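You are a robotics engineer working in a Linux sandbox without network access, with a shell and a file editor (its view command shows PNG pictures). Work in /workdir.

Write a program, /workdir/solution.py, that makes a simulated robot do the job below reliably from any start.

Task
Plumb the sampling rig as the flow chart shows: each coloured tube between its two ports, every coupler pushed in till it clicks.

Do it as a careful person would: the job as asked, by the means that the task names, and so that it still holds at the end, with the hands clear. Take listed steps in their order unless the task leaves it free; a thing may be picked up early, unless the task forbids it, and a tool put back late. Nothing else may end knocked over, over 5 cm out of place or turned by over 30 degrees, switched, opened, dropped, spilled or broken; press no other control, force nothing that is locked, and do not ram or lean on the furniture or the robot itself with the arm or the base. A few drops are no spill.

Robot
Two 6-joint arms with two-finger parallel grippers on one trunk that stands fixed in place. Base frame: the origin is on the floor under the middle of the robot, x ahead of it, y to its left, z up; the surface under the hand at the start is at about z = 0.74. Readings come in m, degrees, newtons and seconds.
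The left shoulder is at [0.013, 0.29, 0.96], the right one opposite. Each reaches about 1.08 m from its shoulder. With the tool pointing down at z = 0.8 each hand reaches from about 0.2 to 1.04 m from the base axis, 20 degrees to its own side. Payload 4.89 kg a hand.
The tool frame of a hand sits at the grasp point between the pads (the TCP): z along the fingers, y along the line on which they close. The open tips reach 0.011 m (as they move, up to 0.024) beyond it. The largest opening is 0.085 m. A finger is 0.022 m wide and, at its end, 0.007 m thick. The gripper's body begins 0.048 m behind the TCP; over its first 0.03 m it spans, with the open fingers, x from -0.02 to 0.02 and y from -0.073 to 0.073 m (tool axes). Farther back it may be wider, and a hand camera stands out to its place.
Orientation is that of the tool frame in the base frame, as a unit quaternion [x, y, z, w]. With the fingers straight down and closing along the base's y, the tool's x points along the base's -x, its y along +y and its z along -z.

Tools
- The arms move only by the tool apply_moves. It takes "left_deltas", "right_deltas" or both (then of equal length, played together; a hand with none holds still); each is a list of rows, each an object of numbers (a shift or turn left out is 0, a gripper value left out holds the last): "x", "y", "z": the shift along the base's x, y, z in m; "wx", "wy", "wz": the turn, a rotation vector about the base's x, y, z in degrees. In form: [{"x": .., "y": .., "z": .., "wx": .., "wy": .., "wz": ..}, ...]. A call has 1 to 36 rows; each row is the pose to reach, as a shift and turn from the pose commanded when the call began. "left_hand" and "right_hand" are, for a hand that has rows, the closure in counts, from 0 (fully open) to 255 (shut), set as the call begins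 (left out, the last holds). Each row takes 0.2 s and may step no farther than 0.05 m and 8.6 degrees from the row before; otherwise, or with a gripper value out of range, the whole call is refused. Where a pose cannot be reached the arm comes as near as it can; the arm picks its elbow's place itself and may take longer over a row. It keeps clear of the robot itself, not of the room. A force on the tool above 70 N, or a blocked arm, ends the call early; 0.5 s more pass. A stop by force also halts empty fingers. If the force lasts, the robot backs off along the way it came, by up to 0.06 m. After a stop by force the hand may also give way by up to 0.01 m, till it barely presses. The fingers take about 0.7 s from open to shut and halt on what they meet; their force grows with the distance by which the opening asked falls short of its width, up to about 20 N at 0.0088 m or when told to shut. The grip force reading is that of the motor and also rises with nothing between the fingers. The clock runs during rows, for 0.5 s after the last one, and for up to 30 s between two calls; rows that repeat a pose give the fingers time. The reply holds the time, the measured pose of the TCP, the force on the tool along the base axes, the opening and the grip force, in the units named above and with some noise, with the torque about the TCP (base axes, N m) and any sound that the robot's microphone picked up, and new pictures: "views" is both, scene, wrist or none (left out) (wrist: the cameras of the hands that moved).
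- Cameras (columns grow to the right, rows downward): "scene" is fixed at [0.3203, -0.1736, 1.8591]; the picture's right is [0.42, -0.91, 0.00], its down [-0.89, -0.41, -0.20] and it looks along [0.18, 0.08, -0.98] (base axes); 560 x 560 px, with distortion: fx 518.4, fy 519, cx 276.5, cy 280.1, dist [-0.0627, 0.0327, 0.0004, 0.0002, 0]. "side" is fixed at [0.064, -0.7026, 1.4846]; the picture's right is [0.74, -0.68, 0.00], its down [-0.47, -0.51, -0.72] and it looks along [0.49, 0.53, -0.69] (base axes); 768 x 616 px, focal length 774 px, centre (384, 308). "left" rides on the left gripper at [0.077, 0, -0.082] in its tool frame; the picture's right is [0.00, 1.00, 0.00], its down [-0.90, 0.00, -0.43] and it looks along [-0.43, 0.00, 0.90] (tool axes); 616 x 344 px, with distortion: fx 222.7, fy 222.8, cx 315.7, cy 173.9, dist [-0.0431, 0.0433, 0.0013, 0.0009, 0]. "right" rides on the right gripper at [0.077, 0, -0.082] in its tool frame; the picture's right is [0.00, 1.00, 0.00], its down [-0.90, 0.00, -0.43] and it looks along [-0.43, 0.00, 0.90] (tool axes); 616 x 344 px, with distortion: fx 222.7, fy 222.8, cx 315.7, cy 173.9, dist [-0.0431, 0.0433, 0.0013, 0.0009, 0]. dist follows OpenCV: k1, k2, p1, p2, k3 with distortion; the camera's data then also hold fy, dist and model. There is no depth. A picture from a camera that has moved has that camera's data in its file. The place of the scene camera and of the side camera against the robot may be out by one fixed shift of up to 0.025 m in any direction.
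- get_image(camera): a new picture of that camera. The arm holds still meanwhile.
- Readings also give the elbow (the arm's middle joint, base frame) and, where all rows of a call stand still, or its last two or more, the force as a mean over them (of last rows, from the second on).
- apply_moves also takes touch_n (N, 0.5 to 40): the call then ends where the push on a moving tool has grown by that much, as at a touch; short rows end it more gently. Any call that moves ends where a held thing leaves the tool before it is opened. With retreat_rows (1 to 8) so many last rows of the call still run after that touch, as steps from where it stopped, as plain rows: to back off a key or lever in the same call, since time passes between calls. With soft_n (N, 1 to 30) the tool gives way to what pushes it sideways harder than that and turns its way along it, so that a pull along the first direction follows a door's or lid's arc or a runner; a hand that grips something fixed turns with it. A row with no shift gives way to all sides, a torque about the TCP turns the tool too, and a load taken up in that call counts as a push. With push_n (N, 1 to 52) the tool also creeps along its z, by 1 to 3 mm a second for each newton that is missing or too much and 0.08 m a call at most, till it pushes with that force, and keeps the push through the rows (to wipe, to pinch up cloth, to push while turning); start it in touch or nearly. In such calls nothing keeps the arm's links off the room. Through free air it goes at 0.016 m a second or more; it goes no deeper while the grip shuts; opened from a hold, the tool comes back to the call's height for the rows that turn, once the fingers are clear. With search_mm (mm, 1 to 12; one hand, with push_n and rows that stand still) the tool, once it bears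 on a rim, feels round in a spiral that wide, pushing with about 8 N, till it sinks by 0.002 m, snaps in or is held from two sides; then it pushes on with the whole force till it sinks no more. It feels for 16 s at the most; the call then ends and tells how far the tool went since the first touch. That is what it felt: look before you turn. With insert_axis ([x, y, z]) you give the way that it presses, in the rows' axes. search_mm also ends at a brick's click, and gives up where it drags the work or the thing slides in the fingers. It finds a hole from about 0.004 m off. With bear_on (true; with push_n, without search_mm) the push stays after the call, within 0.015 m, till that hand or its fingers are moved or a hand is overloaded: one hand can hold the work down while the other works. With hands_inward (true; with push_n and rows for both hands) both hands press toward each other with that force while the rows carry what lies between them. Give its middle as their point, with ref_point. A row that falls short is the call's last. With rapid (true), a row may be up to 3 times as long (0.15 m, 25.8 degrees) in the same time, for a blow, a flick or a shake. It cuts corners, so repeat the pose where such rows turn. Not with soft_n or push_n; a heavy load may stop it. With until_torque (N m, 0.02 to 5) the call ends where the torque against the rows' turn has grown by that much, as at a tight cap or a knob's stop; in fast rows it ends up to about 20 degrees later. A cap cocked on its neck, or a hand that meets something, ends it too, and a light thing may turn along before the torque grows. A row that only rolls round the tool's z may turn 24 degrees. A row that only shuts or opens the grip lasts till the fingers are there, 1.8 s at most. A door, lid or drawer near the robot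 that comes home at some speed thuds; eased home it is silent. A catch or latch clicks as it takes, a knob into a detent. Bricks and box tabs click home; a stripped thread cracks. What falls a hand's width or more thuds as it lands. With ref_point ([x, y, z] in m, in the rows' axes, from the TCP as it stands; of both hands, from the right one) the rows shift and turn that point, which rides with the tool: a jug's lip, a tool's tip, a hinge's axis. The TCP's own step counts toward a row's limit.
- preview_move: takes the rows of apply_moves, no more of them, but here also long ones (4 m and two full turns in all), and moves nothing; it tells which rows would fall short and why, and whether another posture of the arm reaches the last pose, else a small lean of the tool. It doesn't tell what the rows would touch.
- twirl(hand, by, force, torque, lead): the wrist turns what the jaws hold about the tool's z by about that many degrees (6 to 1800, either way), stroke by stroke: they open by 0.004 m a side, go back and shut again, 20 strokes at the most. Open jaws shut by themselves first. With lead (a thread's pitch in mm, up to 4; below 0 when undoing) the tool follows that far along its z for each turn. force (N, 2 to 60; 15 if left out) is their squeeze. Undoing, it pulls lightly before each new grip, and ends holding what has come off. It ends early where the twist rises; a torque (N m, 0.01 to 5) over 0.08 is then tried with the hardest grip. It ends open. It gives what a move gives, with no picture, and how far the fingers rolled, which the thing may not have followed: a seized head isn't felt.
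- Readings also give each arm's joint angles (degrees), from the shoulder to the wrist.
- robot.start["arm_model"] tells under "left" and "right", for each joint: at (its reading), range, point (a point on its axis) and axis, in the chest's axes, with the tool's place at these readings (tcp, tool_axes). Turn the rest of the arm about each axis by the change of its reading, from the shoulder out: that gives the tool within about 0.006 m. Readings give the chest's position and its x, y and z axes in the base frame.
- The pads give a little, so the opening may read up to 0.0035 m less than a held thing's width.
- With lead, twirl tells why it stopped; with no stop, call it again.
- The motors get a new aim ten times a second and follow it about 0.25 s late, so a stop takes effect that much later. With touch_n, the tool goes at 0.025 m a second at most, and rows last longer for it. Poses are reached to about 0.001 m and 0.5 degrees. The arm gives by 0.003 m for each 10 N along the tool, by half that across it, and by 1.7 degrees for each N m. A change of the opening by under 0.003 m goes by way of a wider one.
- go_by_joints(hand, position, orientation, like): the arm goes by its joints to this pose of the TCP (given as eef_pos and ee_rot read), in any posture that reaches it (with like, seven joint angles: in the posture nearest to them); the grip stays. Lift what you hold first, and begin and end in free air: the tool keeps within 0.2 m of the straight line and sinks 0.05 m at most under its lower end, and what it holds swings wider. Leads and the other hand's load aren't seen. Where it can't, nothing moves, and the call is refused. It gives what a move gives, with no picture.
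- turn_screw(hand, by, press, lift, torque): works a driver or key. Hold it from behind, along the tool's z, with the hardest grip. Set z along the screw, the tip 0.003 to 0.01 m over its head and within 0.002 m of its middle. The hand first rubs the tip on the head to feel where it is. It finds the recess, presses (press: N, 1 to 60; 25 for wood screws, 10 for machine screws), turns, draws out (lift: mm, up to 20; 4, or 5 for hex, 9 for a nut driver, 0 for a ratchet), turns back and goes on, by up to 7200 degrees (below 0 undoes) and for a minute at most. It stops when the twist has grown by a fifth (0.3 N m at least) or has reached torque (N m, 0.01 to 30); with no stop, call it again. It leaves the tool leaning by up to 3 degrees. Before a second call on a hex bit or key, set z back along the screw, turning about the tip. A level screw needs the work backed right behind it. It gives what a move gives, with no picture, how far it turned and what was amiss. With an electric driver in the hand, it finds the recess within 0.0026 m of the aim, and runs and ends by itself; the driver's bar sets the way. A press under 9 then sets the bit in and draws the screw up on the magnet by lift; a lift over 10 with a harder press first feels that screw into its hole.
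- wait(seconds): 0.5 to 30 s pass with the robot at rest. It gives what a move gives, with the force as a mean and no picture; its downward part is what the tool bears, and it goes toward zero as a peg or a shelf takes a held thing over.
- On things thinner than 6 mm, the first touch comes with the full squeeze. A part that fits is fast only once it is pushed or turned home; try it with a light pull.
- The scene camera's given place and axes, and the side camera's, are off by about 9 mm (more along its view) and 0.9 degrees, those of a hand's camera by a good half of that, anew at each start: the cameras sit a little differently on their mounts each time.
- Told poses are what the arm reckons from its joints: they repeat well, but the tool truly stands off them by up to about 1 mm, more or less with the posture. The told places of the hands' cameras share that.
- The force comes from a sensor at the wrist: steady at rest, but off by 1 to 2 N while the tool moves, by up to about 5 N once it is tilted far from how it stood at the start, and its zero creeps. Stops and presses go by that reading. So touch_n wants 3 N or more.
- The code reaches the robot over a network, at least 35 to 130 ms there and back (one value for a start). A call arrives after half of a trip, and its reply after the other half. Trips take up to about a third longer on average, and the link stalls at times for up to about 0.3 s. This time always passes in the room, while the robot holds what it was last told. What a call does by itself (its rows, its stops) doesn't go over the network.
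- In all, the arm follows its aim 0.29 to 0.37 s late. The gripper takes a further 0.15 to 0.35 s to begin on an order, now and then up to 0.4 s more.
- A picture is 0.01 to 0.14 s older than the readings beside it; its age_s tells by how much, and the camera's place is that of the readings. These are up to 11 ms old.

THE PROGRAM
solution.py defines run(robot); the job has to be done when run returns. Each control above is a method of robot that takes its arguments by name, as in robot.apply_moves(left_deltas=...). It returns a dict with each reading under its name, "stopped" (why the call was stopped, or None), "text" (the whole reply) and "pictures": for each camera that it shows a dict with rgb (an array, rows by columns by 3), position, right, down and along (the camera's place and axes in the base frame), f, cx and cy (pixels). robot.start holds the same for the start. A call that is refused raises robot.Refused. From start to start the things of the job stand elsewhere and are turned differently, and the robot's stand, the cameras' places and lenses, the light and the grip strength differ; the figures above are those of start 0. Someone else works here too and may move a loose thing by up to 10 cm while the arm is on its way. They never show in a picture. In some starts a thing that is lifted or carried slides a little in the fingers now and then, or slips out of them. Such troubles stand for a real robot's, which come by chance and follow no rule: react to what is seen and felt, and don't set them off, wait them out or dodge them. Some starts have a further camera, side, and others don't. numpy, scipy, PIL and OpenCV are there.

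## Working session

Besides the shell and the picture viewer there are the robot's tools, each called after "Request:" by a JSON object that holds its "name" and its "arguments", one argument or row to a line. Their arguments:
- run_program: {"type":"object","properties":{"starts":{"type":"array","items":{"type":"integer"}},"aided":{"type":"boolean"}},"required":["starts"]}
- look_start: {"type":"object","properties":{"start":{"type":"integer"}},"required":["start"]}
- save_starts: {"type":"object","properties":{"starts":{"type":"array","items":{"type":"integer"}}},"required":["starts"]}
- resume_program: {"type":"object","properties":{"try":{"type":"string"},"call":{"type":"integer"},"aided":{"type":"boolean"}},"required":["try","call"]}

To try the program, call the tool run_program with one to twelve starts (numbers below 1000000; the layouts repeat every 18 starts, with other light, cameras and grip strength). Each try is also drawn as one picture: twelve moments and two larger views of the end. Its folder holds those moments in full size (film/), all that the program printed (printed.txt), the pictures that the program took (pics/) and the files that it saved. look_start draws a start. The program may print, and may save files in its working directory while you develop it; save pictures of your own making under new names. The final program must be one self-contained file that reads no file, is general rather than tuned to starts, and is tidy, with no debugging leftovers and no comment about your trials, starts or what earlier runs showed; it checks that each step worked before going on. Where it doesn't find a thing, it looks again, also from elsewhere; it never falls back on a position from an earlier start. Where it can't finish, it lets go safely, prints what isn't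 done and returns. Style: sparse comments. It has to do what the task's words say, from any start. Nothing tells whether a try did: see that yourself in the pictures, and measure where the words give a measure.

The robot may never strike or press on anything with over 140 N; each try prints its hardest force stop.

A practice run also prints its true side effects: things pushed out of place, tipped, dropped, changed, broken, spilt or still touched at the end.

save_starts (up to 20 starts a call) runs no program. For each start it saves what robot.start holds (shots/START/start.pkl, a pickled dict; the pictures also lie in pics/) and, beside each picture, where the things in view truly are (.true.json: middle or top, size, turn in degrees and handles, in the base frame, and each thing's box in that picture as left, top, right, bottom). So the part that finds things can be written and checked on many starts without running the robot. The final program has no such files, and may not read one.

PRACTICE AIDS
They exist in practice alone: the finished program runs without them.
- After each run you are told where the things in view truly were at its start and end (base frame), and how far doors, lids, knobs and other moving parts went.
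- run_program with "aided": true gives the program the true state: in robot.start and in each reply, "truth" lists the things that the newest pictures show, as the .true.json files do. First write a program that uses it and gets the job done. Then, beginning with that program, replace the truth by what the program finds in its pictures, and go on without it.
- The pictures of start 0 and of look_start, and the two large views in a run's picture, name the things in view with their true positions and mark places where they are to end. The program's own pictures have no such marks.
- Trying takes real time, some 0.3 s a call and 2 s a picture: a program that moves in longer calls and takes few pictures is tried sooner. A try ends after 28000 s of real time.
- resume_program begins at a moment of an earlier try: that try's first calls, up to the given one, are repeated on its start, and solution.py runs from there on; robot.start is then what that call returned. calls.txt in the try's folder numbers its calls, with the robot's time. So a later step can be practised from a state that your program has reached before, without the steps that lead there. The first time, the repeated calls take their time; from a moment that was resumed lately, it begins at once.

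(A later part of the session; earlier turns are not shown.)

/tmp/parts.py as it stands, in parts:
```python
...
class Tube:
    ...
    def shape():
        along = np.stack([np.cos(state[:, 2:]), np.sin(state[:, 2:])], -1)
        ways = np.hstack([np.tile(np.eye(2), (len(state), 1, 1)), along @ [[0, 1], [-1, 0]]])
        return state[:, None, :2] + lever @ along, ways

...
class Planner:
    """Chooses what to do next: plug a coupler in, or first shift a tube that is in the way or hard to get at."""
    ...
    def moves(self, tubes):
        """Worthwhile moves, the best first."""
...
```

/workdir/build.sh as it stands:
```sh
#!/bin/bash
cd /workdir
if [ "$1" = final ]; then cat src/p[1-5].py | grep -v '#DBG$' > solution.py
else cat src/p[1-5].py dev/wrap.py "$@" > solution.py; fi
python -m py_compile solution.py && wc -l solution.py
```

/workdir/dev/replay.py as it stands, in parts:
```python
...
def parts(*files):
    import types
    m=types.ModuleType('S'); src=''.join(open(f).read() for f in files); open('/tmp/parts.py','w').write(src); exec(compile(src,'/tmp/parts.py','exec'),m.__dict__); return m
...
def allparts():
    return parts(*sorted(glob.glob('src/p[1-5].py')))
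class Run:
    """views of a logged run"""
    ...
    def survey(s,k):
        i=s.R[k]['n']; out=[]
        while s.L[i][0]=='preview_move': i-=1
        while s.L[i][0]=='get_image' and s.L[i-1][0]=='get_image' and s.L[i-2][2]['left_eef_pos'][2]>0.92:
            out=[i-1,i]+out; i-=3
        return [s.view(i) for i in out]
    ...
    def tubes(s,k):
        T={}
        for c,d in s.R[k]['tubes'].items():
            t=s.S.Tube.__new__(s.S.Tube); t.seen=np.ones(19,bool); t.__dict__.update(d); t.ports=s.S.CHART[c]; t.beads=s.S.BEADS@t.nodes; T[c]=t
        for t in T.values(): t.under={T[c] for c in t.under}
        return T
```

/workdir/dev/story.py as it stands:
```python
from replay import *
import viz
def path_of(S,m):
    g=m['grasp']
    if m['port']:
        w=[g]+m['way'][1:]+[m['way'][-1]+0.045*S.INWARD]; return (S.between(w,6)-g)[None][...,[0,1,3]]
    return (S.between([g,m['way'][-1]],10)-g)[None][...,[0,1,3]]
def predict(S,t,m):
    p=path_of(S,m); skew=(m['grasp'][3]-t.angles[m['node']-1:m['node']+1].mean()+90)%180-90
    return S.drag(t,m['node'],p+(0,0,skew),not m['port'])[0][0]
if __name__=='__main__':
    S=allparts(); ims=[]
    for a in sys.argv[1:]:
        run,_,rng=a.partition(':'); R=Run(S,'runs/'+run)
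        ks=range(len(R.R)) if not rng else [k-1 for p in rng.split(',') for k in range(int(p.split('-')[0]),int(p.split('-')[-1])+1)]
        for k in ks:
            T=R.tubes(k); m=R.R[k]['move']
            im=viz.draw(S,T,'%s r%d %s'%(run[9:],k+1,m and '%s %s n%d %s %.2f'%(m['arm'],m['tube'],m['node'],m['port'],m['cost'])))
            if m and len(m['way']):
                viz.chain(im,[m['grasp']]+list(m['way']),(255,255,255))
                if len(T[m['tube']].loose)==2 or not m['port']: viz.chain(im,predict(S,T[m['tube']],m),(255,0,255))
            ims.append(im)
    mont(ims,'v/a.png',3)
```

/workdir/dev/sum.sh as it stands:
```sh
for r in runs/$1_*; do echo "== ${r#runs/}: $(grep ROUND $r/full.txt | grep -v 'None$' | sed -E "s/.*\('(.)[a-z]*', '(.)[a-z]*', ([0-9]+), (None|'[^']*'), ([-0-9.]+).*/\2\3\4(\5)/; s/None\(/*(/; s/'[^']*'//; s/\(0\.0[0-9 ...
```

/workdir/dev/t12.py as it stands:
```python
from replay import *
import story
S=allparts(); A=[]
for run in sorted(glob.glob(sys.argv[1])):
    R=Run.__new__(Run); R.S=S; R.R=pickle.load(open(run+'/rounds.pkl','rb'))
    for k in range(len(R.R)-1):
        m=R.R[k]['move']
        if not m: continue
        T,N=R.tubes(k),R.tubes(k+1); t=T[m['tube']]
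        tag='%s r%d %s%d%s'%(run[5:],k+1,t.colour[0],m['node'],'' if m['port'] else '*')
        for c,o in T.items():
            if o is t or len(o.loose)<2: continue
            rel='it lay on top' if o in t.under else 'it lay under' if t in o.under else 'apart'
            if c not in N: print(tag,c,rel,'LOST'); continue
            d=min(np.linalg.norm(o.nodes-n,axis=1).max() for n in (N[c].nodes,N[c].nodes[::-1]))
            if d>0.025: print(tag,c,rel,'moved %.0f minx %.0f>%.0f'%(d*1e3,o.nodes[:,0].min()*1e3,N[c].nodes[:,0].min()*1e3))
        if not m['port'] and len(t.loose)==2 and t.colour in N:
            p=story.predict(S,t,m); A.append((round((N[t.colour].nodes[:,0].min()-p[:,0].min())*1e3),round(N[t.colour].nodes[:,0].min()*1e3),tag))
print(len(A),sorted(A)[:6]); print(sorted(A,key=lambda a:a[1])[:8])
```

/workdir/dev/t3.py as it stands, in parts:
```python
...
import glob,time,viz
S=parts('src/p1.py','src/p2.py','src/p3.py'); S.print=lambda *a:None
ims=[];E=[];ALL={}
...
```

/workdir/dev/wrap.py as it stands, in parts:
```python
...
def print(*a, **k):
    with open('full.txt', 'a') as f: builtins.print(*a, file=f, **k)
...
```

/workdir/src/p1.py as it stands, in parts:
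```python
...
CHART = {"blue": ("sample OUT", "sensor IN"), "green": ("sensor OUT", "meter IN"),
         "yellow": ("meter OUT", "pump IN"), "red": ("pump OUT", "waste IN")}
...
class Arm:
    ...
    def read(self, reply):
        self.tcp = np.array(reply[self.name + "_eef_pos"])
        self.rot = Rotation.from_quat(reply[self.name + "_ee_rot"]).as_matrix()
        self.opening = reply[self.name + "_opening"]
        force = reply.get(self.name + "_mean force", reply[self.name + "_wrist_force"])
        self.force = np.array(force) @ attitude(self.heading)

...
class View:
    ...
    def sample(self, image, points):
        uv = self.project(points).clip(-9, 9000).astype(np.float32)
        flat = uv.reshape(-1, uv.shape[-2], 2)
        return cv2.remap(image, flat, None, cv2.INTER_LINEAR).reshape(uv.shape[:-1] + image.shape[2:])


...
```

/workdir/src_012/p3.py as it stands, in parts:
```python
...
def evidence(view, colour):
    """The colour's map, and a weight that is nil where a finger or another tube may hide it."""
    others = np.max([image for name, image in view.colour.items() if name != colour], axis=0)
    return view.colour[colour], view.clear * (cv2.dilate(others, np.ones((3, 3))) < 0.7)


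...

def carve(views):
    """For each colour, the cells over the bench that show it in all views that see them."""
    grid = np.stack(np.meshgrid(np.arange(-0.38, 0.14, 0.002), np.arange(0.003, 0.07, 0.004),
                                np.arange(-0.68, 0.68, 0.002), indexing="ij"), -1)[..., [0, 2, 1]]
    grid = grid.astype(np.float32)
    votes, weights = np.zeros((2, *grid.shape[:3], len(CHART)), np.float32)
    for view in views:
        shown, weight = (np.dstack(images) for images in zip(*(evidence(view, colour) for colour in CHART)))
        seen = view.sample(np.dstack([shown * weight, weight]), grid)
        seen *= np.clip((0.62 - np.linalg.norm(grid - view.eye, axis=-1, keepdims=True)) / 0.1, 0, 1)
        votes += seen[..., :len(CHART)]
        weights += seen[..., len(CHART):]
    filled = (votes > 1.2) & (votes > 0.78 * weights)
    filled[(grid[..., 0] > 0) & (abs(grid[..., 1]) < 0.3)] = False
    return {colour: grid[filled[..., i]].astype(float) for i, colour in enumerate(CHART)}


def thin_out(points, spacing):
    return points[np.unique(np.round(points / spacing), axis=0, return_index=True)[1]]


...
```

Request:
{"name": "run_program", "arguments": {
  "starts": [481203,77352,910417,263890,145061,658774,39127,820545,574318,306929,992640,718483]
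}}

```text
start 481203: the program ran to its end; ended at 462 s after 295 calls; force stops 0; side effects: none; picture: runs/020_start481203/film.png
truly, at the start (base frame, m): blue tube middle [0.431, 0.315, 0.745]; blue tube coupler middle [0.436, 0.478, 0.747], turned 5.0 degrees; blue tube coupler middle [0.454, 0.155, 0.747], turned -1.0 degrees; green tube middle [0.422, 0.247, 0.743]; green tube coupler middle [0.482, 0.398, 0.747], turned -15.0 degrees; green tube coupler middle [0.391, 0.088, 0.747], turned -1.0 degrees; yellow tube middle [0.471, -0.278, 0.743]; yellow tube coupler middle [0.435, -0.119, 0.747], turned 14.0 degrees; yellow tube coupler middle [0.493, -0.44, 0.747], turned 14.0 degrees; red tube middle [0.357, -0.226, 0.743]; red tube coupler middle [0.314, -0.068, 0.747], turned 17.0 degrees; red tube coupler middle [0.388, -0.386, 0.747], turned 17.0 degrees; flow chart middle [0.819, 0.008, 0.873], turned -80.0 degrees
truly, at the end (base frame, m): blue tube middle [0.431, 0.186, 0.778]; blue tube coupler middle [0.514, 0.262, 0.785], turned -94.0 degrees; blue tube coupler middle [0.514, 0.11, 0.785], turned -29.0 degrees; green tube middle [0.43, 0.1, 0.775]; green tube coupler middle [0.514, 0.17, 0.785], turned 106.0 degrees; green tube coupler middle [0.514, 0.03, 0.785], turned -87.0 degrees; yellow tube middle [0.43, -0.1, 0.776]; yellow tube coupler middle [0.514, -0.03, 0.785], turned 144.0 degrees; yellow tube coupler middle [0.514, -0.17, 0.785], turned -50.0 degrees; red tube middle [0.431, -0.186, 0.779]; red tube coupler middle [0.514, -0.11, 0.785], turned -178.0 degrees; red tube coupler middle [0.514, -0.262, 0.785], turned 7.0 degrees
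All four tubes are plugged in. rounds 11 failed 0 cpu 76

start 77352: the program ran to its end; ended at 439 s after 274 calls; force stops 0; side effects: none; picture: runs/020_start77352/film.png
truly, at the start (base frame, m): blue tube middle [0.435, 0.299, 0.743]; blue tube coupler middle [0.505, 0.447, 0.747], turned -18.0 degrees; blue tube coupler middle [0.378, 0.146, 0.747], turned -19.0 degrees; green tube middle [0.497, 0.151, 0.743]; green tube coupler middle [0.55, 0.306, 0.747], turned -13.0 degrees; green tube coupler middle [0.457, -0.007, 0.747], turned -13.0 degrees; yellow tube middle [0.467, -0.323, 0.743]; yellow tube coupler middle [0.499, -0.163, 0.747], turned -10.0 degrees; yellow tube coupler middle [0.422, -0.48, 0.747], turned -10.0 degrees; red tube middle [0.348, -0.238, 0.743]; red tube coupler middle [0.341, -0.075, 0.747], turned 3.0 degrees; red tube coupler middle [0.341, -0.401, 0.747], turned 4.0 degrees; flow chart middle [0.809, 0.021, 0.873], turned -101.0 degrees
truly, at the end (base frame, m): blue tube middle [0.481, 0.137, 0.778]; blue tube coupler middle [0.564, 0.212, 0.785], turned -99.0 degrees; blue tube coupler middle [0.564, 0.06, 0.785], turned 73.0 degrees; green tube middle [0.48, 0.049, 0.774]; green tube coupler middle [0.564, 0.12, 0.785], turned -90.0 degrees; green tube coupler middle [0.564, -0.02, 0.785], turned -34.0 degrees; yellow tube middle [0.48, -0.15, 0.776]; yellow tube coupler middle [0.564, -0.08, 0.785], turned -93.0 degrees; yellow tube coupler middle [0.564, -0.22, 0.785], turned -6.0 degrees; red tube middle [0.481, -0.236, 0.779]; red tube coupler middle [0.564, -0.16, 0.785], turned -176.0 degrees; red tube coupler middle [0.564, -0.312, 0.785], turned 29.0 degrees
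All four tubes are plugged in. rounds 10 failed 0 cpu 62

start 910417: the program ran to its end; ended at 487 s after 295 calls; force stops 0; side effects: none; picture: runs/020_start910417/film.png
truly, at the start (base frame, m): blue tube middle [0.406, 0.056, 0.743]; blue tube coupler middle [0.416, 0.219, 0.747], turned 4.0 degrees; blue tube coupler middle [0.409, -0.107, 0.747], turned 2.0 degrees; green tube middle [0.61, 0.147, 0.743]; green tube coupler middle [0.571, 0.305, 0.747], turned 20.0 degrees; green tube coupler middle [0.662, -0.008, 0.747], turned 20.0 degrees; yellow tube middle [0.639, -0.28, 0.743]; yellow tube coupler middle [0.575, -0.13, 0.747], turned 27.0 degrees; yellow tube coupler middle [0.691, -0.435, 0.747], turned 25.0 degrees; red tube middle [0.568, -0.359, 0.744]; red tube coupler middle [0.621, -0.205, 0.752], turned 33.0 degrees; red tube coupler middle [0.505, -0.51, 0.747], turned -12.0 degrees; flow chart middle [0.907, 0.023, 0.873], turned -102.0 degrees
truly, at the end (base frame, m): blue tube middle [0.581, 0.136, 0.778]; blue tube coupler middle [0.664, 0.212, 0.785], turned 107.0 degrees; blue tube coupler middle [0.664, 0.06, 0.785], turned -4.0 degrees; green tube middle [0.58, 0.051, 0.775]; green tube coupler middle [0.664, 0.12, 0.785], turned 58.0 degrees; green tube coupler middle [0.664, -0.02, 0.785], turned -88.0 degrees; yellow tube middle [0.58, -0.15, 0.775]; yellow tube coupler middle [0.664, -0.08, 0.785], turned -126.0 degrees; yellow tube coupler middle [0.664, -0.22, 0.785], turned -86.0 degrees; red tube middle [0.582, -0.236, 0.777]; red tube coupler middle [0.664, -0.16, 0.785], turned 90.0 degrees; red tube coupler middle [0.664, -0.312, 0.785], turned 90.0 degrees
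All four tubes are plugged in. rounds 11 failed 0 cpu 79

start 263890: the program ran to its end; ended at 510 s after 315 calls; force stops 0; side effects: none; picture: runs/020_start263890/film.png
truly, at the start (base frame, m): blue tube middle [0.338, 0.27, 0.743]; blue tube coupler middle [0.338, 0.433, 0.747], turned 7.0 degrees; blue tube coupler middle [0.35, 0.107, 0.747], turned 6.0 degrees; green tube middle [0.481, 0.213, 0.743]; green tube coupler middle [0.475, 0.376, 0.747], turned 8.0 degrees; green tube coupler middle [0.501, 0.051, 0.747], turned 8.0 degrees; yellow tube middle [0.417, -0.251, 0.743]; yellow tube coupler middle [0.468, -0.097, 0.747], turned -16.0 degrees; yellow tube coupler middle [0.353, -0.401, 0.747], turned -16.0 degrees; red tube middle [0.39, -0.208, 0.745]; red tube coupler middle [0.34, -0.052, 0.747], turned 27.0 degrees; red tube coupler middle [0.443, -0.362, 0.747], turned -63.0 degrees; flow chart middle [0.764, -0.03, 0.873], turned -78.0 degrees
truly, at the end (base frame, m): blue tube middle [0.432, 0.187, 0.777]; blue tube coupler middle [0.514, 0.262, 0.785], turned -90.0 degrees; blue tube coupler middle [0.514, 0.11, 0.785], turned -65.0 degrees; green tube middle [0.43, 0.102, 0.773]; green tube coupler middle [0.514, 0.17, 0.785], turned -95.0 degrees; green tube coupler middle [0.514, 0.03, 0.785], turned -90.0 degrees; yellow tube middle [0.43, -0.099, 0.775]; yellow tube coupler middle [0.514, -0.029, 0.785], turned -98.0 degrees; yellow tube coupler middle [0.514, -0.17, 0.785], turned -163.0 degrees; red tube middle [0.431, -0.186, 0.778]; red tube coupler middle [0.514, -0.11, 0.785], turned 168.0 degrees; red tube coupler middle [0.514, -0.262, 0.785], turned 20.0 degrees
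All four tubes are plugged in. rounds 12 failed 0 cpu 78

start 145061: the program ran to its end; ended at 438 s after 274 calls; force stops 0; side effects: none; picture: runs/020_start145061/film.png
truly, at the start (base frame, m): blue tube middle [0.39, 0.267, 0.743]; blue tube coupler middle [0.398, 0.43, 0.747], turned 5.0 degrees; blue tube coupler middle [0.395, 0.104, 0.747], turned 3.0 degrees; green tube middle [0.563, 0.23, 0.743]; green tube coupler middle [0.605, 0.388, 0.747], turned -9.0 degrees; green tube coupler middle [0.534, 0.069, 0.747], turned -9.0 degrees; yellow tube middle [0.463, -0.144, 0.743]; yellow tube coupler middle [0.494, 0.017, 0.747], turned 3.0 degrees; yellow tube coupler middle [0.449, -0.306, 0.747], turned 10.0 degrees; red tube middle [0.492, -0.118, 0.745]; red tube coupler middle [0.42, 0.026, 0.747], turned -57.0 degrees; red tube coupler middle [0.523, -0.276, 0.747], turned 16.0 degrees
truly, at the end (base frame, m): blue tube middle [0.532, 0.237, 0.778]; blue tube coupler middle [0.614, 0.312, 0.785], turned 98.0 degrees; blue tube coupler middle [0.614, 0.16, 0.785], turned -83.0 degrees; green tube middle [0.53, 0.149, 0.774]; green tube coupler middle [0.614, 0.22, 0.785], turned -90.0 degrees; green tube coupler middle [0.614, 0.08, 0.785], turned -45.0 degrees; yellow tube middle [0.53, -0.05, 0.776]; yellow tube coupler middle [0.614, 0.02, 0.785], turned -96.0 degrees; yellow tube coupler middle [0.614, -0.12, 0.785], turned -70.0 degrees; red tube middle [0.531, -0.136, 0.779]; red tube coupler middle [0.614, -0.06, 0.785], turned 105.0 degrees; red tube coupler middle [0.614, -0.212, 0.785], turned 20.0 degrees
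All four tubes are plugged in. rounds 10 failed 0 cpu 67

start 658774: the program ran to its end; ended at 497 s after 315 calls; force stops 0; side effects: none; picture: runs/020_start658774/film.png
truly, at the start (base frame, m): blue tube middle [0.338, 0.27, 0.743]; blue tube coupler middle [0.338, 0.433, 0.747], turned 7.0 degrees; blue tube coupler middle [0.35, 0.107, 0.747], turned 6.0 degrees; green tube middle [0.481, 0.213, 0.743]; green tube coupler middle [0.475, 0.376, 0.747], turned 8.0 degrees; green tube coupler middle [0.501, 0.051, 0.747], turned 8.0 degrees; yellow tube middle [0.417, -0.251, 0.743]; yellow tube coupler middle [0.468, -0.097, 0.747], turned -16.0 degrees; yellow tube coupler middle [0.353, -0.401, 0.747], turned -16.0 degrees; red tube middle [0.39, -0.208, 0.745]; red tube coupler middle [0.34, -0.052, 0.747], turned 27.0 degrees; red tube coupler middle [0.443, -0.362, 0.747], turned -63.0 degrees; flow chart middle [0.764, -0.03, 0.873], turned -78.0 degrees
truly, at the end (base frame, m): blue tube middle [0.431, 0.187, 0.779]; blue tube coupler middle [0.514, 0.262, 0.785], turned -98.0 degrees; blue tube coupler middle [0.514, 0.11, 0.785], turned -8.0 degrees; green tube middle [0.43, 0.101, 0.775]; green tube coupler middle [0.514, 0.17, 0.785], turned 104.0 degrees; green tube coupler middle [0.514, 0.03, 0.785], turned -89.0 degrees; yellow tube middle [0.43, -0.099, 0.775]; yellow tube coupler middle [0.514, -0.03, 0.785], turned -118.0 degrees; yellow tube coupler middle [0.514, -0.17, 0.785], turned 178.0 degrees; red tube middle [0.431, -0.186, 0.778]; red tube coupler middle [0.514, -0.11, 0.785], turned 177.0 degrees; red tube coupler middle [0.514, -0.262, 0.785], turned -76.0 degrees
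All four tubes are plugged in. rounds 12 failed 0 cpu 80

start 39127: the program ran to its end; ended at 524 s after 315 calls; force stops 0; side effects: none; picture: runs/020_start39127/film.png
truly, at the start (base frame, m): blue tube middle [0.406, 0.056, 0.743]; blue tube coupler middle [0.416, 0.219, 0.747], turned 4.0 degrees; blue tube coupler middle [0.409, -0.107, 0.747], turned 2.0 degrees; green tube middle [0.61, 0.147, 0.743]; green tube coupler middle [0.571, 0.305, 0.747], turned 20.0 degrees; green tube coupler middle [0.662, -0.008, 0.747], turned 20.0 degrees; yellow tube middle [0.639, -0.28, 0.743]; yellow tube coupler middle [0.575, -0.13, 0.747], turned 27.0 degrees; yellow tube coupler middle [0.691, -0.435, 0.747], turned 25.0 degrees; red tube middle [0.568, -0.359, 0.744]; red tube coupler middle [0.621, -0.205, 0.752], turned 33.0 degrees; red tube coupler middle [0.505, -0.51, 0.747], turned -12.0 degrees
truly, at the end (base frame, m): blue tube middle [0.581, 0.136, 0.778]; blue tube coupler middle [0.664, 0.212, 0.785], turned 122.0 degrees; blue tube coupler middle [0.664, 0.06, 0.785], turned -80.0 degrees; green tube middle [0.58, 0.051, 0.774]; green tube coupler middle [0.664, 0.12, 0.785], turned -178.0 degrees; green tube coupler middle [0.664, -0.02, 0.785], turned -90.0 degrees; yellow tube middle [0.58, -0.15, 0.775]; yellow tube coupler middle [0.664, -0.08, 0.785], turned 104.0 degrees; yellow tube coupler middle [0.664, -0.22, 0.785], turned 132.0 degrees; red tube middle [0.581, -0.236, 0.778]; red tube coupler middle [0.664, -0.16, 0.785], turned 156.0 degrees; red tube coupler middle [0.664, -0.312, 0.785], turned -63.0 degrees
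All four tubes are plugged in. rounds 12 failed 0 cpu 90

start 820545: the program ran to its end; ended at 432 s after 274 calls; force stops 0; side effects: none; picture: runs/020_start820545/film.png
truly, at the start (base frame, m): blue tube middle [0.462, 0.219, 0.743]; blue tube coupler middle [0.497, 0.378, 0.747], turned -5.0 degrees; blue tube coupler middle [0.44, 0.057, 0.747], turned -7.0 degrees; green tube middle [0.587, 0.294, 0.743]; green tube coupler middle [0.639, 0.449, 0.747], turned -12.0 degrees; green tube coupler middle [0.548, 0.136, 0.747], turned -12.0 degrees; yellow tube middle [0.624, -0.123, 0.743]; yellow tube coupler middle [0.614, 0.04, 0.747], turned 5.0 degrees; yellow tube coupler middle [0.62, -0.286, 0.747], turned 5.0 degrees; red tube middle [0.436, -0.237, 0.743]; red tube coupler middle [0.426, -0.074, 0.747], turned 5.0 degrees; red tube coupler middle [0.433, -0.4, 0.747], turned 5.0 degrees
truly, at the end (base frame, m): blue tube middle [0.582, 0.186, 0.779]; blue tube coupler middle [0.664, 0.262, 0.785], turned -104.0 degrees; blue tube coupler middle [0.664, 0.11, 0.785], turned -30.0 degrees; green tube middle [0.58, 0.1, 0.775]; green tube coupler middle [0.664, 0.17, 0.785], turned 104.0 degrees; green tube coupler middle [0.664, 0.03, 0.785], turned -85.0 degrees; yellow tube middle [0.58, -0.1, 0.776]; yellow tube coupler middle [0.664, -0.03, 0.785], turned -92.0 degrees; yellow tube coupler middle [0.664, -0.17, 0.785], turned 49.0 degrees; red tube middle [0.581, -0.186, 0.779]; red tube coupler middle [0.664, -0.11, 0.785], turned 100.0 degrees; red tube coupler middle [0.664, -0.262, 0.785], turned -26.0 degrees
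All four tubes are plugged in. rounds 10 failed 0 cpu 67

start 574318: the program ran to its end; ended at 496 s after 315 calls; force stops 0; side effects: none; picture: runs/020_start574318/film.png
truly, at the start (base frame, m): blue tube middle [0.338, 0.27, 0.743]; blue tube coupler middle [0.338, 0.433, 0.747], turned 7.0 degrees; blue tube coupler middle [0.35, 0.107, 0.747], turned 6.0 degrees; green tube middle [0.481, 0.212, 0.743]; green tube coupler middle [0.475, 0.376, 0.747], turned 8.0 degrees; green tube coupler middle [0.501, 0.051, 0.747], turned 8.0 degrees; yellow tube middle [0.417, -0.251, 0.743]; yellow tube coupler middle [0.468, -0.097, 0.747], turned -16.0 degrees; yellow tube coupler middle [0.353, -0.402, 0.747], turned -16.0 degrees; red tube middle [0.389, -0.208, 0.745]; red tube coupler middle [0.34, -0.052, 0.747], turned 27.0 degrees; red tube coupler middle [0.443, -0.362, 0.747], turned -63.0 degrees; flow chart middle [0.764, -0.03, 0.873], turned -78.0 degrees
truly, at the end (base frame, m): blue tube middle [0.431, 0.186, 0.778]; blue tube coupler middle [0.514, 0.262, 0.785], turned -106.0 degrees; blue tube coupler middle [0.514, 0.11, 0.785], turned -9.0 degrees; green tube middle [0.43, 0.102, 0.774]; green tube coupler middle [0.514, 0.17, 0.785], turned 52.0 degrees; green tube coupler middle [0.514, 0.03, 0.785], turned -90.0 degrees; yellow tube middle [0.43, -0.099, 0.776]; yellow tube coupler middle [0.514, -0.03, 0.785], turned -99.0 degrees; yellow tube coupler middle [0.514, -0.17, 0.785], turned -27.0 degrees; red tube middle [0.431, -0.185, 0.779]; red tube coupler middle [0.514, -0.11, 0.785], turned -166.0 degrees; red tube coupler middle [0.514, -0.262, 0.785], turned -73.0 degrees
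All four tubes are plugged in. rounds 12 failed 0 cpu 79

start 306929: the program ran to its end; ended at 500 s after 298 calls; force stops 0; side effects: none; picture: runs/020_start306929/film.png
truly, at the start (base frame, m): blue tube middle [0.294, 0.193, 0.743]; blue tube coupler middle [0.298, 0.356, 0.747], turned 6.0 degrees; blue tube coupler middle [0.304, 0.03, 0.747], turned 5.0 degrees; green tube middle [0.456, 0.09, 0.743]; green tube coupler middle [0.441, 0.252, 0.747], turned 12.0 degrees; green tube coupler middle [0.485, -0.071, 0.747], turned 11.0 degrees; yellow tube middle [0.547, -0.126, 0.743]; yellow tube coupler middle [0.55, 0.037, 0.747], turned 0.0 degrees; yellow tube coupler middle [0.532, -0.288, 0.747], turned 0.0 degrees; red tube middle [0.336, -0.161, 0.743]; red tube coupler middle [0.35, 0.002, 0.747], turned -4.0 degrees; red tube coupler middle [0.308, -0.322, 0.747], turned -3.0 degrees; flow chart middle [0.873, 0.04, 0.873], turned -100.0 degrees
truly, at the end (base frame, m): blue tube middle [0.482, 0.186, 0.777]; blue tube coupler middle [0.564, 0.262, 0.785], turned -91.0 degrees; blue tube coupler middle [0.564, 0.11, 0.785], turned -174.0 degrees; green tube middle [0.48, 0.1, 0.774]; green tube coupler middle [0.564, 0.17, 0.785], turned 20.0 degrees; green tube coupler middle [0.564, 0.03, 0.785], turned -87.0 degrees; yellow tube middle [0.48, -0.1, 0.776]; yellow tube coupler middle [0.564, -0.03, 0.785], turned 67.0 degrees; yellow tube coupler middle [0.563, -0.17, 0.785], turned 59.0 degrees; red tube middle [0.481, -0.186, 0.779]; red tube coupler middle [0.564, -0.11, 0.785], turned -97.0 degrees; red tube coupler middle [0.564, -0.262, 0.785], turned 10.0 degrees
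All four tubes are plugged in. rounds 11 failed 0 cpu 71

start 992640: the program did not end by itself; ended at 294 s after 182 calls; force stops 0; side effects: none; picture: runs/020_start992640/film.png
truly, at the start (base frame, m): blue tube middle [0.476, 0.356, 0.745]; blue tube coupler middle [0.459, 0.51, 0.747], turned 2.0 degrees; blue tube coupler middle [0.571, 0.235, 0.747], turned -35.0 degrees; green tube middle [0.496, 0.29, 0.743]; green tube coupler middle [0.538, 0.447, 0.747], turned -7.0 degrees; green tube coupler middle [0.473, 0.129, 0.747], turned -3.0 degrees; yellow tube middle [0.537, -0.189, 0.743]; yellow tube coupler middle [0.566, -0.029, 0.747], turned -9.0 degrees; yellow tube coupler middle [0.495, -0.347, 0.747], turned -9.0 degrees; red tube middle [0.432, -0.154, 0.743]; red tube coupler middle [0.421, 0.009, 0.747], turned 5.0 degrees; red tube coupler middle [0.429, -0.317, 0.747], turned 6.0 degrees; flow chart middle [0.864, 0.073, 0.873], turned -77.0 degrees
truly, at the end (base frame, m): blue tube middle [0.531, 0.237, 0.779]; blue tube coupler middle [0.614, 0.312, 0.785], turned -108.0 degrees; blue tube coupler middle [0.613, 0.16, 0.785], turned 14.0 degrees; green tube middle [0.53, 0.151, 0.776]; green tube coupler middle [0.614, 0.22, 0.785], turned -96.0 degrees; green tube coupler middle [0.613, 0.08, 0.785], turned -82.0 degrees; yellow tube middle [0.537, -0.189, 0.743]; yellow tube coupler middle [0.566, -0.029, 0.747], turned -9.0 degrees; yellow tube coupler middle [0.495, -0.347, 0.747], turned -9.0 degrees; red tube middle [0.432, -0.154, 0.743]; red tube coupler middle [0.421, 0.009, 0.747], turned 5.0 degrees; red tube coupler middle [0.429, -0.317, 0.747], turned 6.0 degrees

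start 718483: the program ran to its end; ended at 528 s after 316 calls; force stops 0; side effects: none; picture: runs/020_start718483/film.png
truly, at the start (base frame, m): blue tube middle [0.406, 0.056, 0.743]; blue tube coupler middle [0.416, 0.219, 0.747], turned 4.0 degrees; blue tube coupler middle [0.409, -0.107, 0.747], turned 2.0 degrees; green tube middle [0.61, 0.147, 0.743]; green tube coupler middle [0.571, 0.305, 0.747], turned 20.0 degrees; green tube coupler middle [0.662, -0.008, 0.747], turned 20.0 degrees; yellow tube middle [0.639, -0.28, 0.743]; yellow tube coupler middle [0.575, -0.13, 0.747], turned 27.0 degrees; yellow tube coupler middle [0.691, -0.435, 0.747], turned 25.0 degrees; red tube middle [0.568, -0.359, 0.744]; red tube coupler middle [0.621, -0.205, 0.752], turned 33.0 degrees; red tube coupler middle [0.505, -0.51, 0.747], turned -12.0 degrees
truly, at the end (base frame, m): blue tube middle [0.582, 0.137, 0.778]; blue tube coupler middle [0.664, 0.212, 0.785], turned 112.0 degrees; blue tube coupler middle [0.664, 0.06, 0.785], turned -74.0 degrees; green tube middle [0.58, 0.05, 0.774]; green tube coupler middle [0.664, 0.12, 0.785], turned -8.0 degrees; green tube coupler middle [0.664, -0.02, 0.785], turned -88.0 degrees; yellow tube middle [0.58, -0.15, 0.776]; yellow tube coupler middle [0.663, -0.08, 0.785], turned 177.0 degrees; yellow tube coupler middle [0.664, -0.22, 0.785], turned -110.0 degrees; red tube middle [0.581, -0.237, 0.778]; red tube coupler middle [0.664, -0.16, 0.785], turned -131.0 degrees; red tube coupler middle [0.664, -0.312, 0.785], turned 96.0 degrees
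All four tubes are plugged in. rounds 12 failed 0 cpu 90
```

```bash
cd /workdir; n=$(ls runs | tail -1 | cut -c1-3); bash dev/sum.sh $n; python dev/t12.py "runs/${n}*" | tail -30
```

```text
== 020_start145061: r17*(-3.65) y17 y1 r17 r1 g17(0.21) g1 b1 b17  snaps 8 second 0 search 0
== 020_start263890: r17*(-2.49) g1(0.22) g17 b17 b1 y17(2.05) y3*(-2.51) r17*(-4.76) y1 r1 r17  snaps 8 second 0 search 0
== 020_start306929: g1 g17 b17(0.51) b1 y17*(-6.18) y1 r1*(-3.43) y17 r17 r1  snaps 8 second 0 search 2
== 020_start39127: r17*(-3.83) g1(1.29) y17*(-1.95) g17 y17 y4*(-5.35) y1 r1 r17 b1(0.36) b17  snaps 8 second 0 search 1
== 020_start481203: b17*(-3.74) y17 g8*(-4.02) y1 r1 r17 g1(0.72) g17 b17 b1  snaps 8 second 0 search 1
== 020_start574318: r17*(-2.49) g1(0.21) g17 b17 b1 y17(2.07) y3*(-2.63) r17*(-3.85) y1 r1 r17  snaps 8 second 0 search 1
== 020_start658774: r17*(-2.48) g1(0.22) g17 b17 b1 y17(2.09) y3*(-2.59) r17*(-4.55) y1 r1 r17  snaps 8 second 0 search 1
== 020_start718483: r17*(-3.8) g1(1.34) y17*(-3.79) g17 y17 y4*(-5.41) y1 r1 r17 b1(0.35) b17  snaps 8 second 0 search 3
== 020_start77352: g17(0.37) g1 b17 b1 y1(0.79) r17*(-4.29) y17 r17(0.15) r1  snaps 8 second 0 search 1
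== 020_start820545: y17*(-3.2) y17 y1 r1(0.13) r17 g1(0.15) g17 b17 b1  snaps 8 second 0 search 1
== 020_start910417: r17*(-3.83) y1(1.21) r4*(-2.22) y17 r1 r17 g1(1.55) g17(0.11) b1(0.36) b17  snaps 8 second 0 search 1
== 020_start992640: b17*(-3.04) g17 b1*(-3.0) g1 b17 b1  snaps 4 second 0 search 2
020_start481203 r7 g1 blue apart moved 34 minx -188>-215
21 [(-39, -163, '020_start481203 r3 g8*'), (-9, -205, '020_start574318 r1 r17*'), (-7, -248, '020_start77352 r6 r17*'), (-7, -203, '020_start658774 r1 r17*'), (-7, -202, '020_start263890 r1 r17*'), (-6, -188, '020_start481203 r1 b17*')]
[(3, -254, '020_start992640 r3 b1*'), (-7, -248, '020_start77352 r6 r17*'), (4, -246, '020_start306929 r7 r1*'), (-1, -243, '020_start145061 r1 r17*'), (3, -236, '020_start39127 r1 r17*'), (3, -235, '020_start718483 r1 r17*'), (5, -235, '020_start910417 r1 r17*'), (0, -235, '020_start910417 r3 r4*')]
```

```bash
cd /workdir && ls -la runs/020_start992640; cat runs/020_start992640/printed.txt; tail -12 runs/020_start992640/full.txt | cut -c1-200; tail -8 runs/020_start992640/calls.txt; df -h /workdir /tmp; free -g; nproc; du -sh runs
```

```text
total 46096
drwxr-xr-x   4 agent agent     4096 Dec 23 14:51 .
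drwxr-xr-x 121 agent agent     4096 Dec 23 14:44 ..
-rw-r--r--   1 agent agent     4053 Jan  1  1970 calls.txt
drwxr-xr-x   2 agent agent     4096 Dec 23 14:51 film
-rw-r--r--   1 agent agent  1134139 Jan  1  1970 film.png
-rw-r--r--   1 agent agent     3815 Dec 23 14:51 full.txt
-rw-r--r--   1 agent agent 45947599 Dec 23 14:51 log.pkl
drwxr-xr-x   2 agent agent     4096 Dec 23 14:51 pics
-rw-r--r--   1 agent agent        0 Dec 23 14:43 printed.txt
-rw-r--r--   1 agent agent    24775 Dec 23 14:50 rounds.pkl
-rw-r--r--   1 agent agent    58057 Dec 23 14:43 solution.py
  pull -0.0 [ 2.6  2.  -0.5]
  press -15.7 [-17.7   3.1   4.2]
ROUND 6 #155 ('left', 'blue', 1, 'sample OUT', 0.0, [-0.243, 0.289, 0.007, 121.003, 15.012, 0.0])
  close [ 0.1 -0.5  0.  -0.2  0. ] 0.011
  down [-0.3 -1.3  0.2  0.1 -0.2  0. ] [-0.6 -0.2  0.9] shut 0.0141 [-0.  -0.2  1.8]
  held -0.2 -1.0 0.016 0.0141
   #165 t=274.4 stopped in row 13 (left hand): the force on the tool changed by as much as was asked; the commanded pose now lies on the row's line, as far along as t
  push [ 7.9 -0.3  0.4  0.1 -0.2 -0.1] [1.8 1.4 0.6]
   #166 t=277.2 heard: snap
  home -16.6 [-9.5  2.4  2. ] True
  pull 0.0 [ 5.4  1.  -1.3]
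  press -15.7 [-15.5   1.2   3.4]
175 290.0 s get_image
176 290.2 s get_image
177 291.7 s apply_moves
178 291.7 s get_image
179 291.8 s get_image
180 293.9 s apply_moves
181 293.9 s get_image
182 294.0 s get_image
Filesystem      Size  Used Avail Use% Mounted on
/dev/vda        252G   12G   70G  15% /
/dev/vda        252G   12G   70G  15% /
               total        used        free      shared  buff/cache   available
Mem:               3           0           3           0           0           3
Swap:              0           0           0
2
11G	runs
```

View /workdir/runs/020_start992640/film.png

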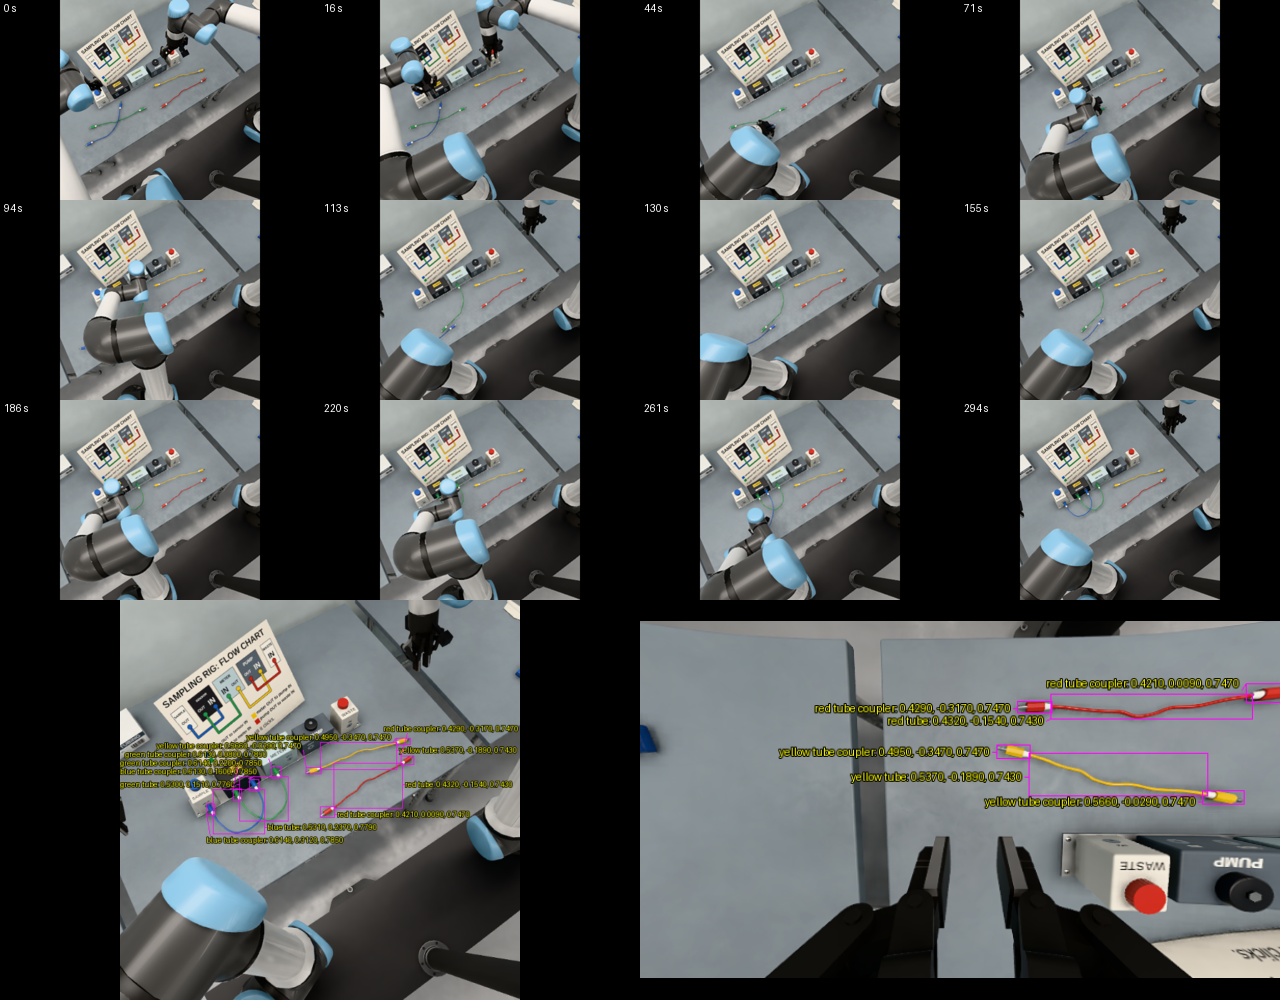

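```bash
cd /workdir && cp src/p3.py /tmp/p3_old.py && grep -n "def carve" -A16 src/p3.py && python - <<'E'
s=open('src/p3.py').read()
a=s.index("def carve(views):"); b=s.index("def thin_out")
s=s[:a]+'''def colours_in(views, grid):
    """For each cell and colour, whether the cell shows it in all views that see it."""
    votes, weights = np.zeros((2, *grid.shape[:3], len(CHART)), np.float32)
    for view, image in views.items():
        seen = view.sample(image, grid)
        seen *= np.clip((0.62 - np.linalg.norm(grid - view.eye, axis=-1, keepdims=True)) / 0.1, 0, 1)
        votes += seen[..., :len(CHART)]
        weights += seen[..., len(CHART):]
    return (votes > 1.2) & (votes > 0.78 * weights)


def carve(views):
    """For each colour, the cells over the bench that it fills."""
    images = {}
    for view in views:
        shown, weight = map(np.dstack, zip(*(evidence(view, colour) for colour in CHART)))
        images[view] = np.dstack([shown * weight, weight])
    cells = {colour: [] for colour in CHART}
    for slab in np.array_split(np.arange(-0.38, 0.14, 0.002), 52):
        grid = np.stack(np.meshgrid(slab, np.arange(0.003, 0.07, 0.004), np.arange(-0.68, 0.68, 0.002),
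                                    indexing="ij"), -1)[..., [0, 2, 1]].astype(np.float32)
        filled = colours_in(images, grid)
        filled[(grid[..., 0] > 0) & (abs(grid[..., 1]) < 0.3)] = False
        for i, colour in enumerate(CHART):
            cells[colour].append(grid[filled[..., i]])
    return {colour: np.vstack(found).astype(float) for colour, found in cells.items()}


'''+s[b:]
s=s.replace("def colours_in(views, grid):","def colours_in(images, grid):").replace("for view, image in views.items():","for view, image in images.items():")
open('src/p3.py','w').write(s)
E
python dev/t18.py; cat > dev/t19.py <<'E'
from replay import *
O=parts('src/p1.py','src/p2.py','/tmp/p3_old.py'); S=allparts()
for run,k in (('020_start992640',0),('020_start39127',3),('012_start3',18)):
    V=Run(S,'runs/'+run).survey(k)
    t=time.process_time(); a=O.carve(V); t1=time.process_time(); b=S.carve(V); t2=time.process_time()
    print(run,len(V),all(np.array_equal(a[c],b[c]) for c in a),round(t1-t,1),round(t2-t1,1))
import tracemalloc
R=Run(S,'runs/013_start3'); T=list(R.tubes(0).values()); tracemalloc.start()
next(S.Planner(R.arms[0].origin[0]).moves(T)); print('plan peak MB',tracemalloc.get_traced_memory()[1]>>20)
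E
python dev/t19.py
```

```text
92:def carve(views):
93-    """For each colour, the cells over the bench that show it in all views that see them."""
94-    grid = np.stack(np.meshgrid(np.arange(-0.38, 0.14, 0.002), np.arange(0.003, 0.07, 0.004),
95-                                np.arange(-0.68, 0.68, 0.002), indexing="ij"), -1)[..., [0, 2, 1]]
96-    grid = grid.astype(np.float32)
97-    votes, weights = np.zeros((2, *grid.shape[:3], len(CHART)), np.float32)
98-    for view in views:
99-        shown, weight = (np.dstack(images) for images in zip(*(evidence(view, colour) for colour in CHART)))
100-        seen = view.sample(np.dstack([shown * weight, weight]), grid)
101-        seen *= np.clip((0.62 - np.linalg.norm(grid - view.eye, axis=-1, keepdims=True)) / 0.1, 0, 1)
102-        votes += seen[..., :len(CHART)]
103-        weights += seen[..., len(CHART):]
104-    filled = (votes > 1.2) & (votes > 0.78 * weights)
105-    filled[(grid[..., 0] > 0) & (abs(grid[..., 1]) < 0.3)] = False
106-    return {colour: grid[filled[..., i]].astype(float) for i, colour in enumerate(CHART)}
107-
108-
rss after import 91
views now 24 peak 32 MB 0.1 s
carve now 24 peak 79 MB 1.2 s
{'blue': 1553, 'green': 1274, 'yellow': 1894, 'red': 1482}
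tubes now 24 peak 79 MB 16.9 s
{'blue': [0.28], 'green': [0.28], 'yellow': [0.015, 0.016, 0.28], 'red': [0.015, 0.013, 0.28]}
plan now 24 peak 24 MB 0.7 s
yellow 17 pump IN 1.5645594606606181
cal views now 56 peak 89 MB 0.3 s
rig now 56 peak 81 MB 0.1 s
020_start992640 6 True 2.0 1.1
020_start39127 6 True 1.9 1.0
012_start3 12 True 3.2 2.0
plan peak MB 13
```

```bash
cd /workdir && ./build.sh final && cp solution.py final_021.py && awk 'length>120{print FNR": "length}' solution.py; grep -n "print(\|#\|truth\|open(" solution.py | cut -c1-140; md5sum solution.py
```

```text
1128 solution.py
630:# A move with no port only shifts the tube; one with no way pushes home a coupler that is already in its port.
1123:        print("Not done: the rig and its ports were not found, so no tube is plugged in.")
1128:    print("Not done: " + ", ".join(left_open) if left_open else "All four tubes are plugged in.")
f053c85e072ca78be9a02f1c9b3ed0ec  solution.py
```

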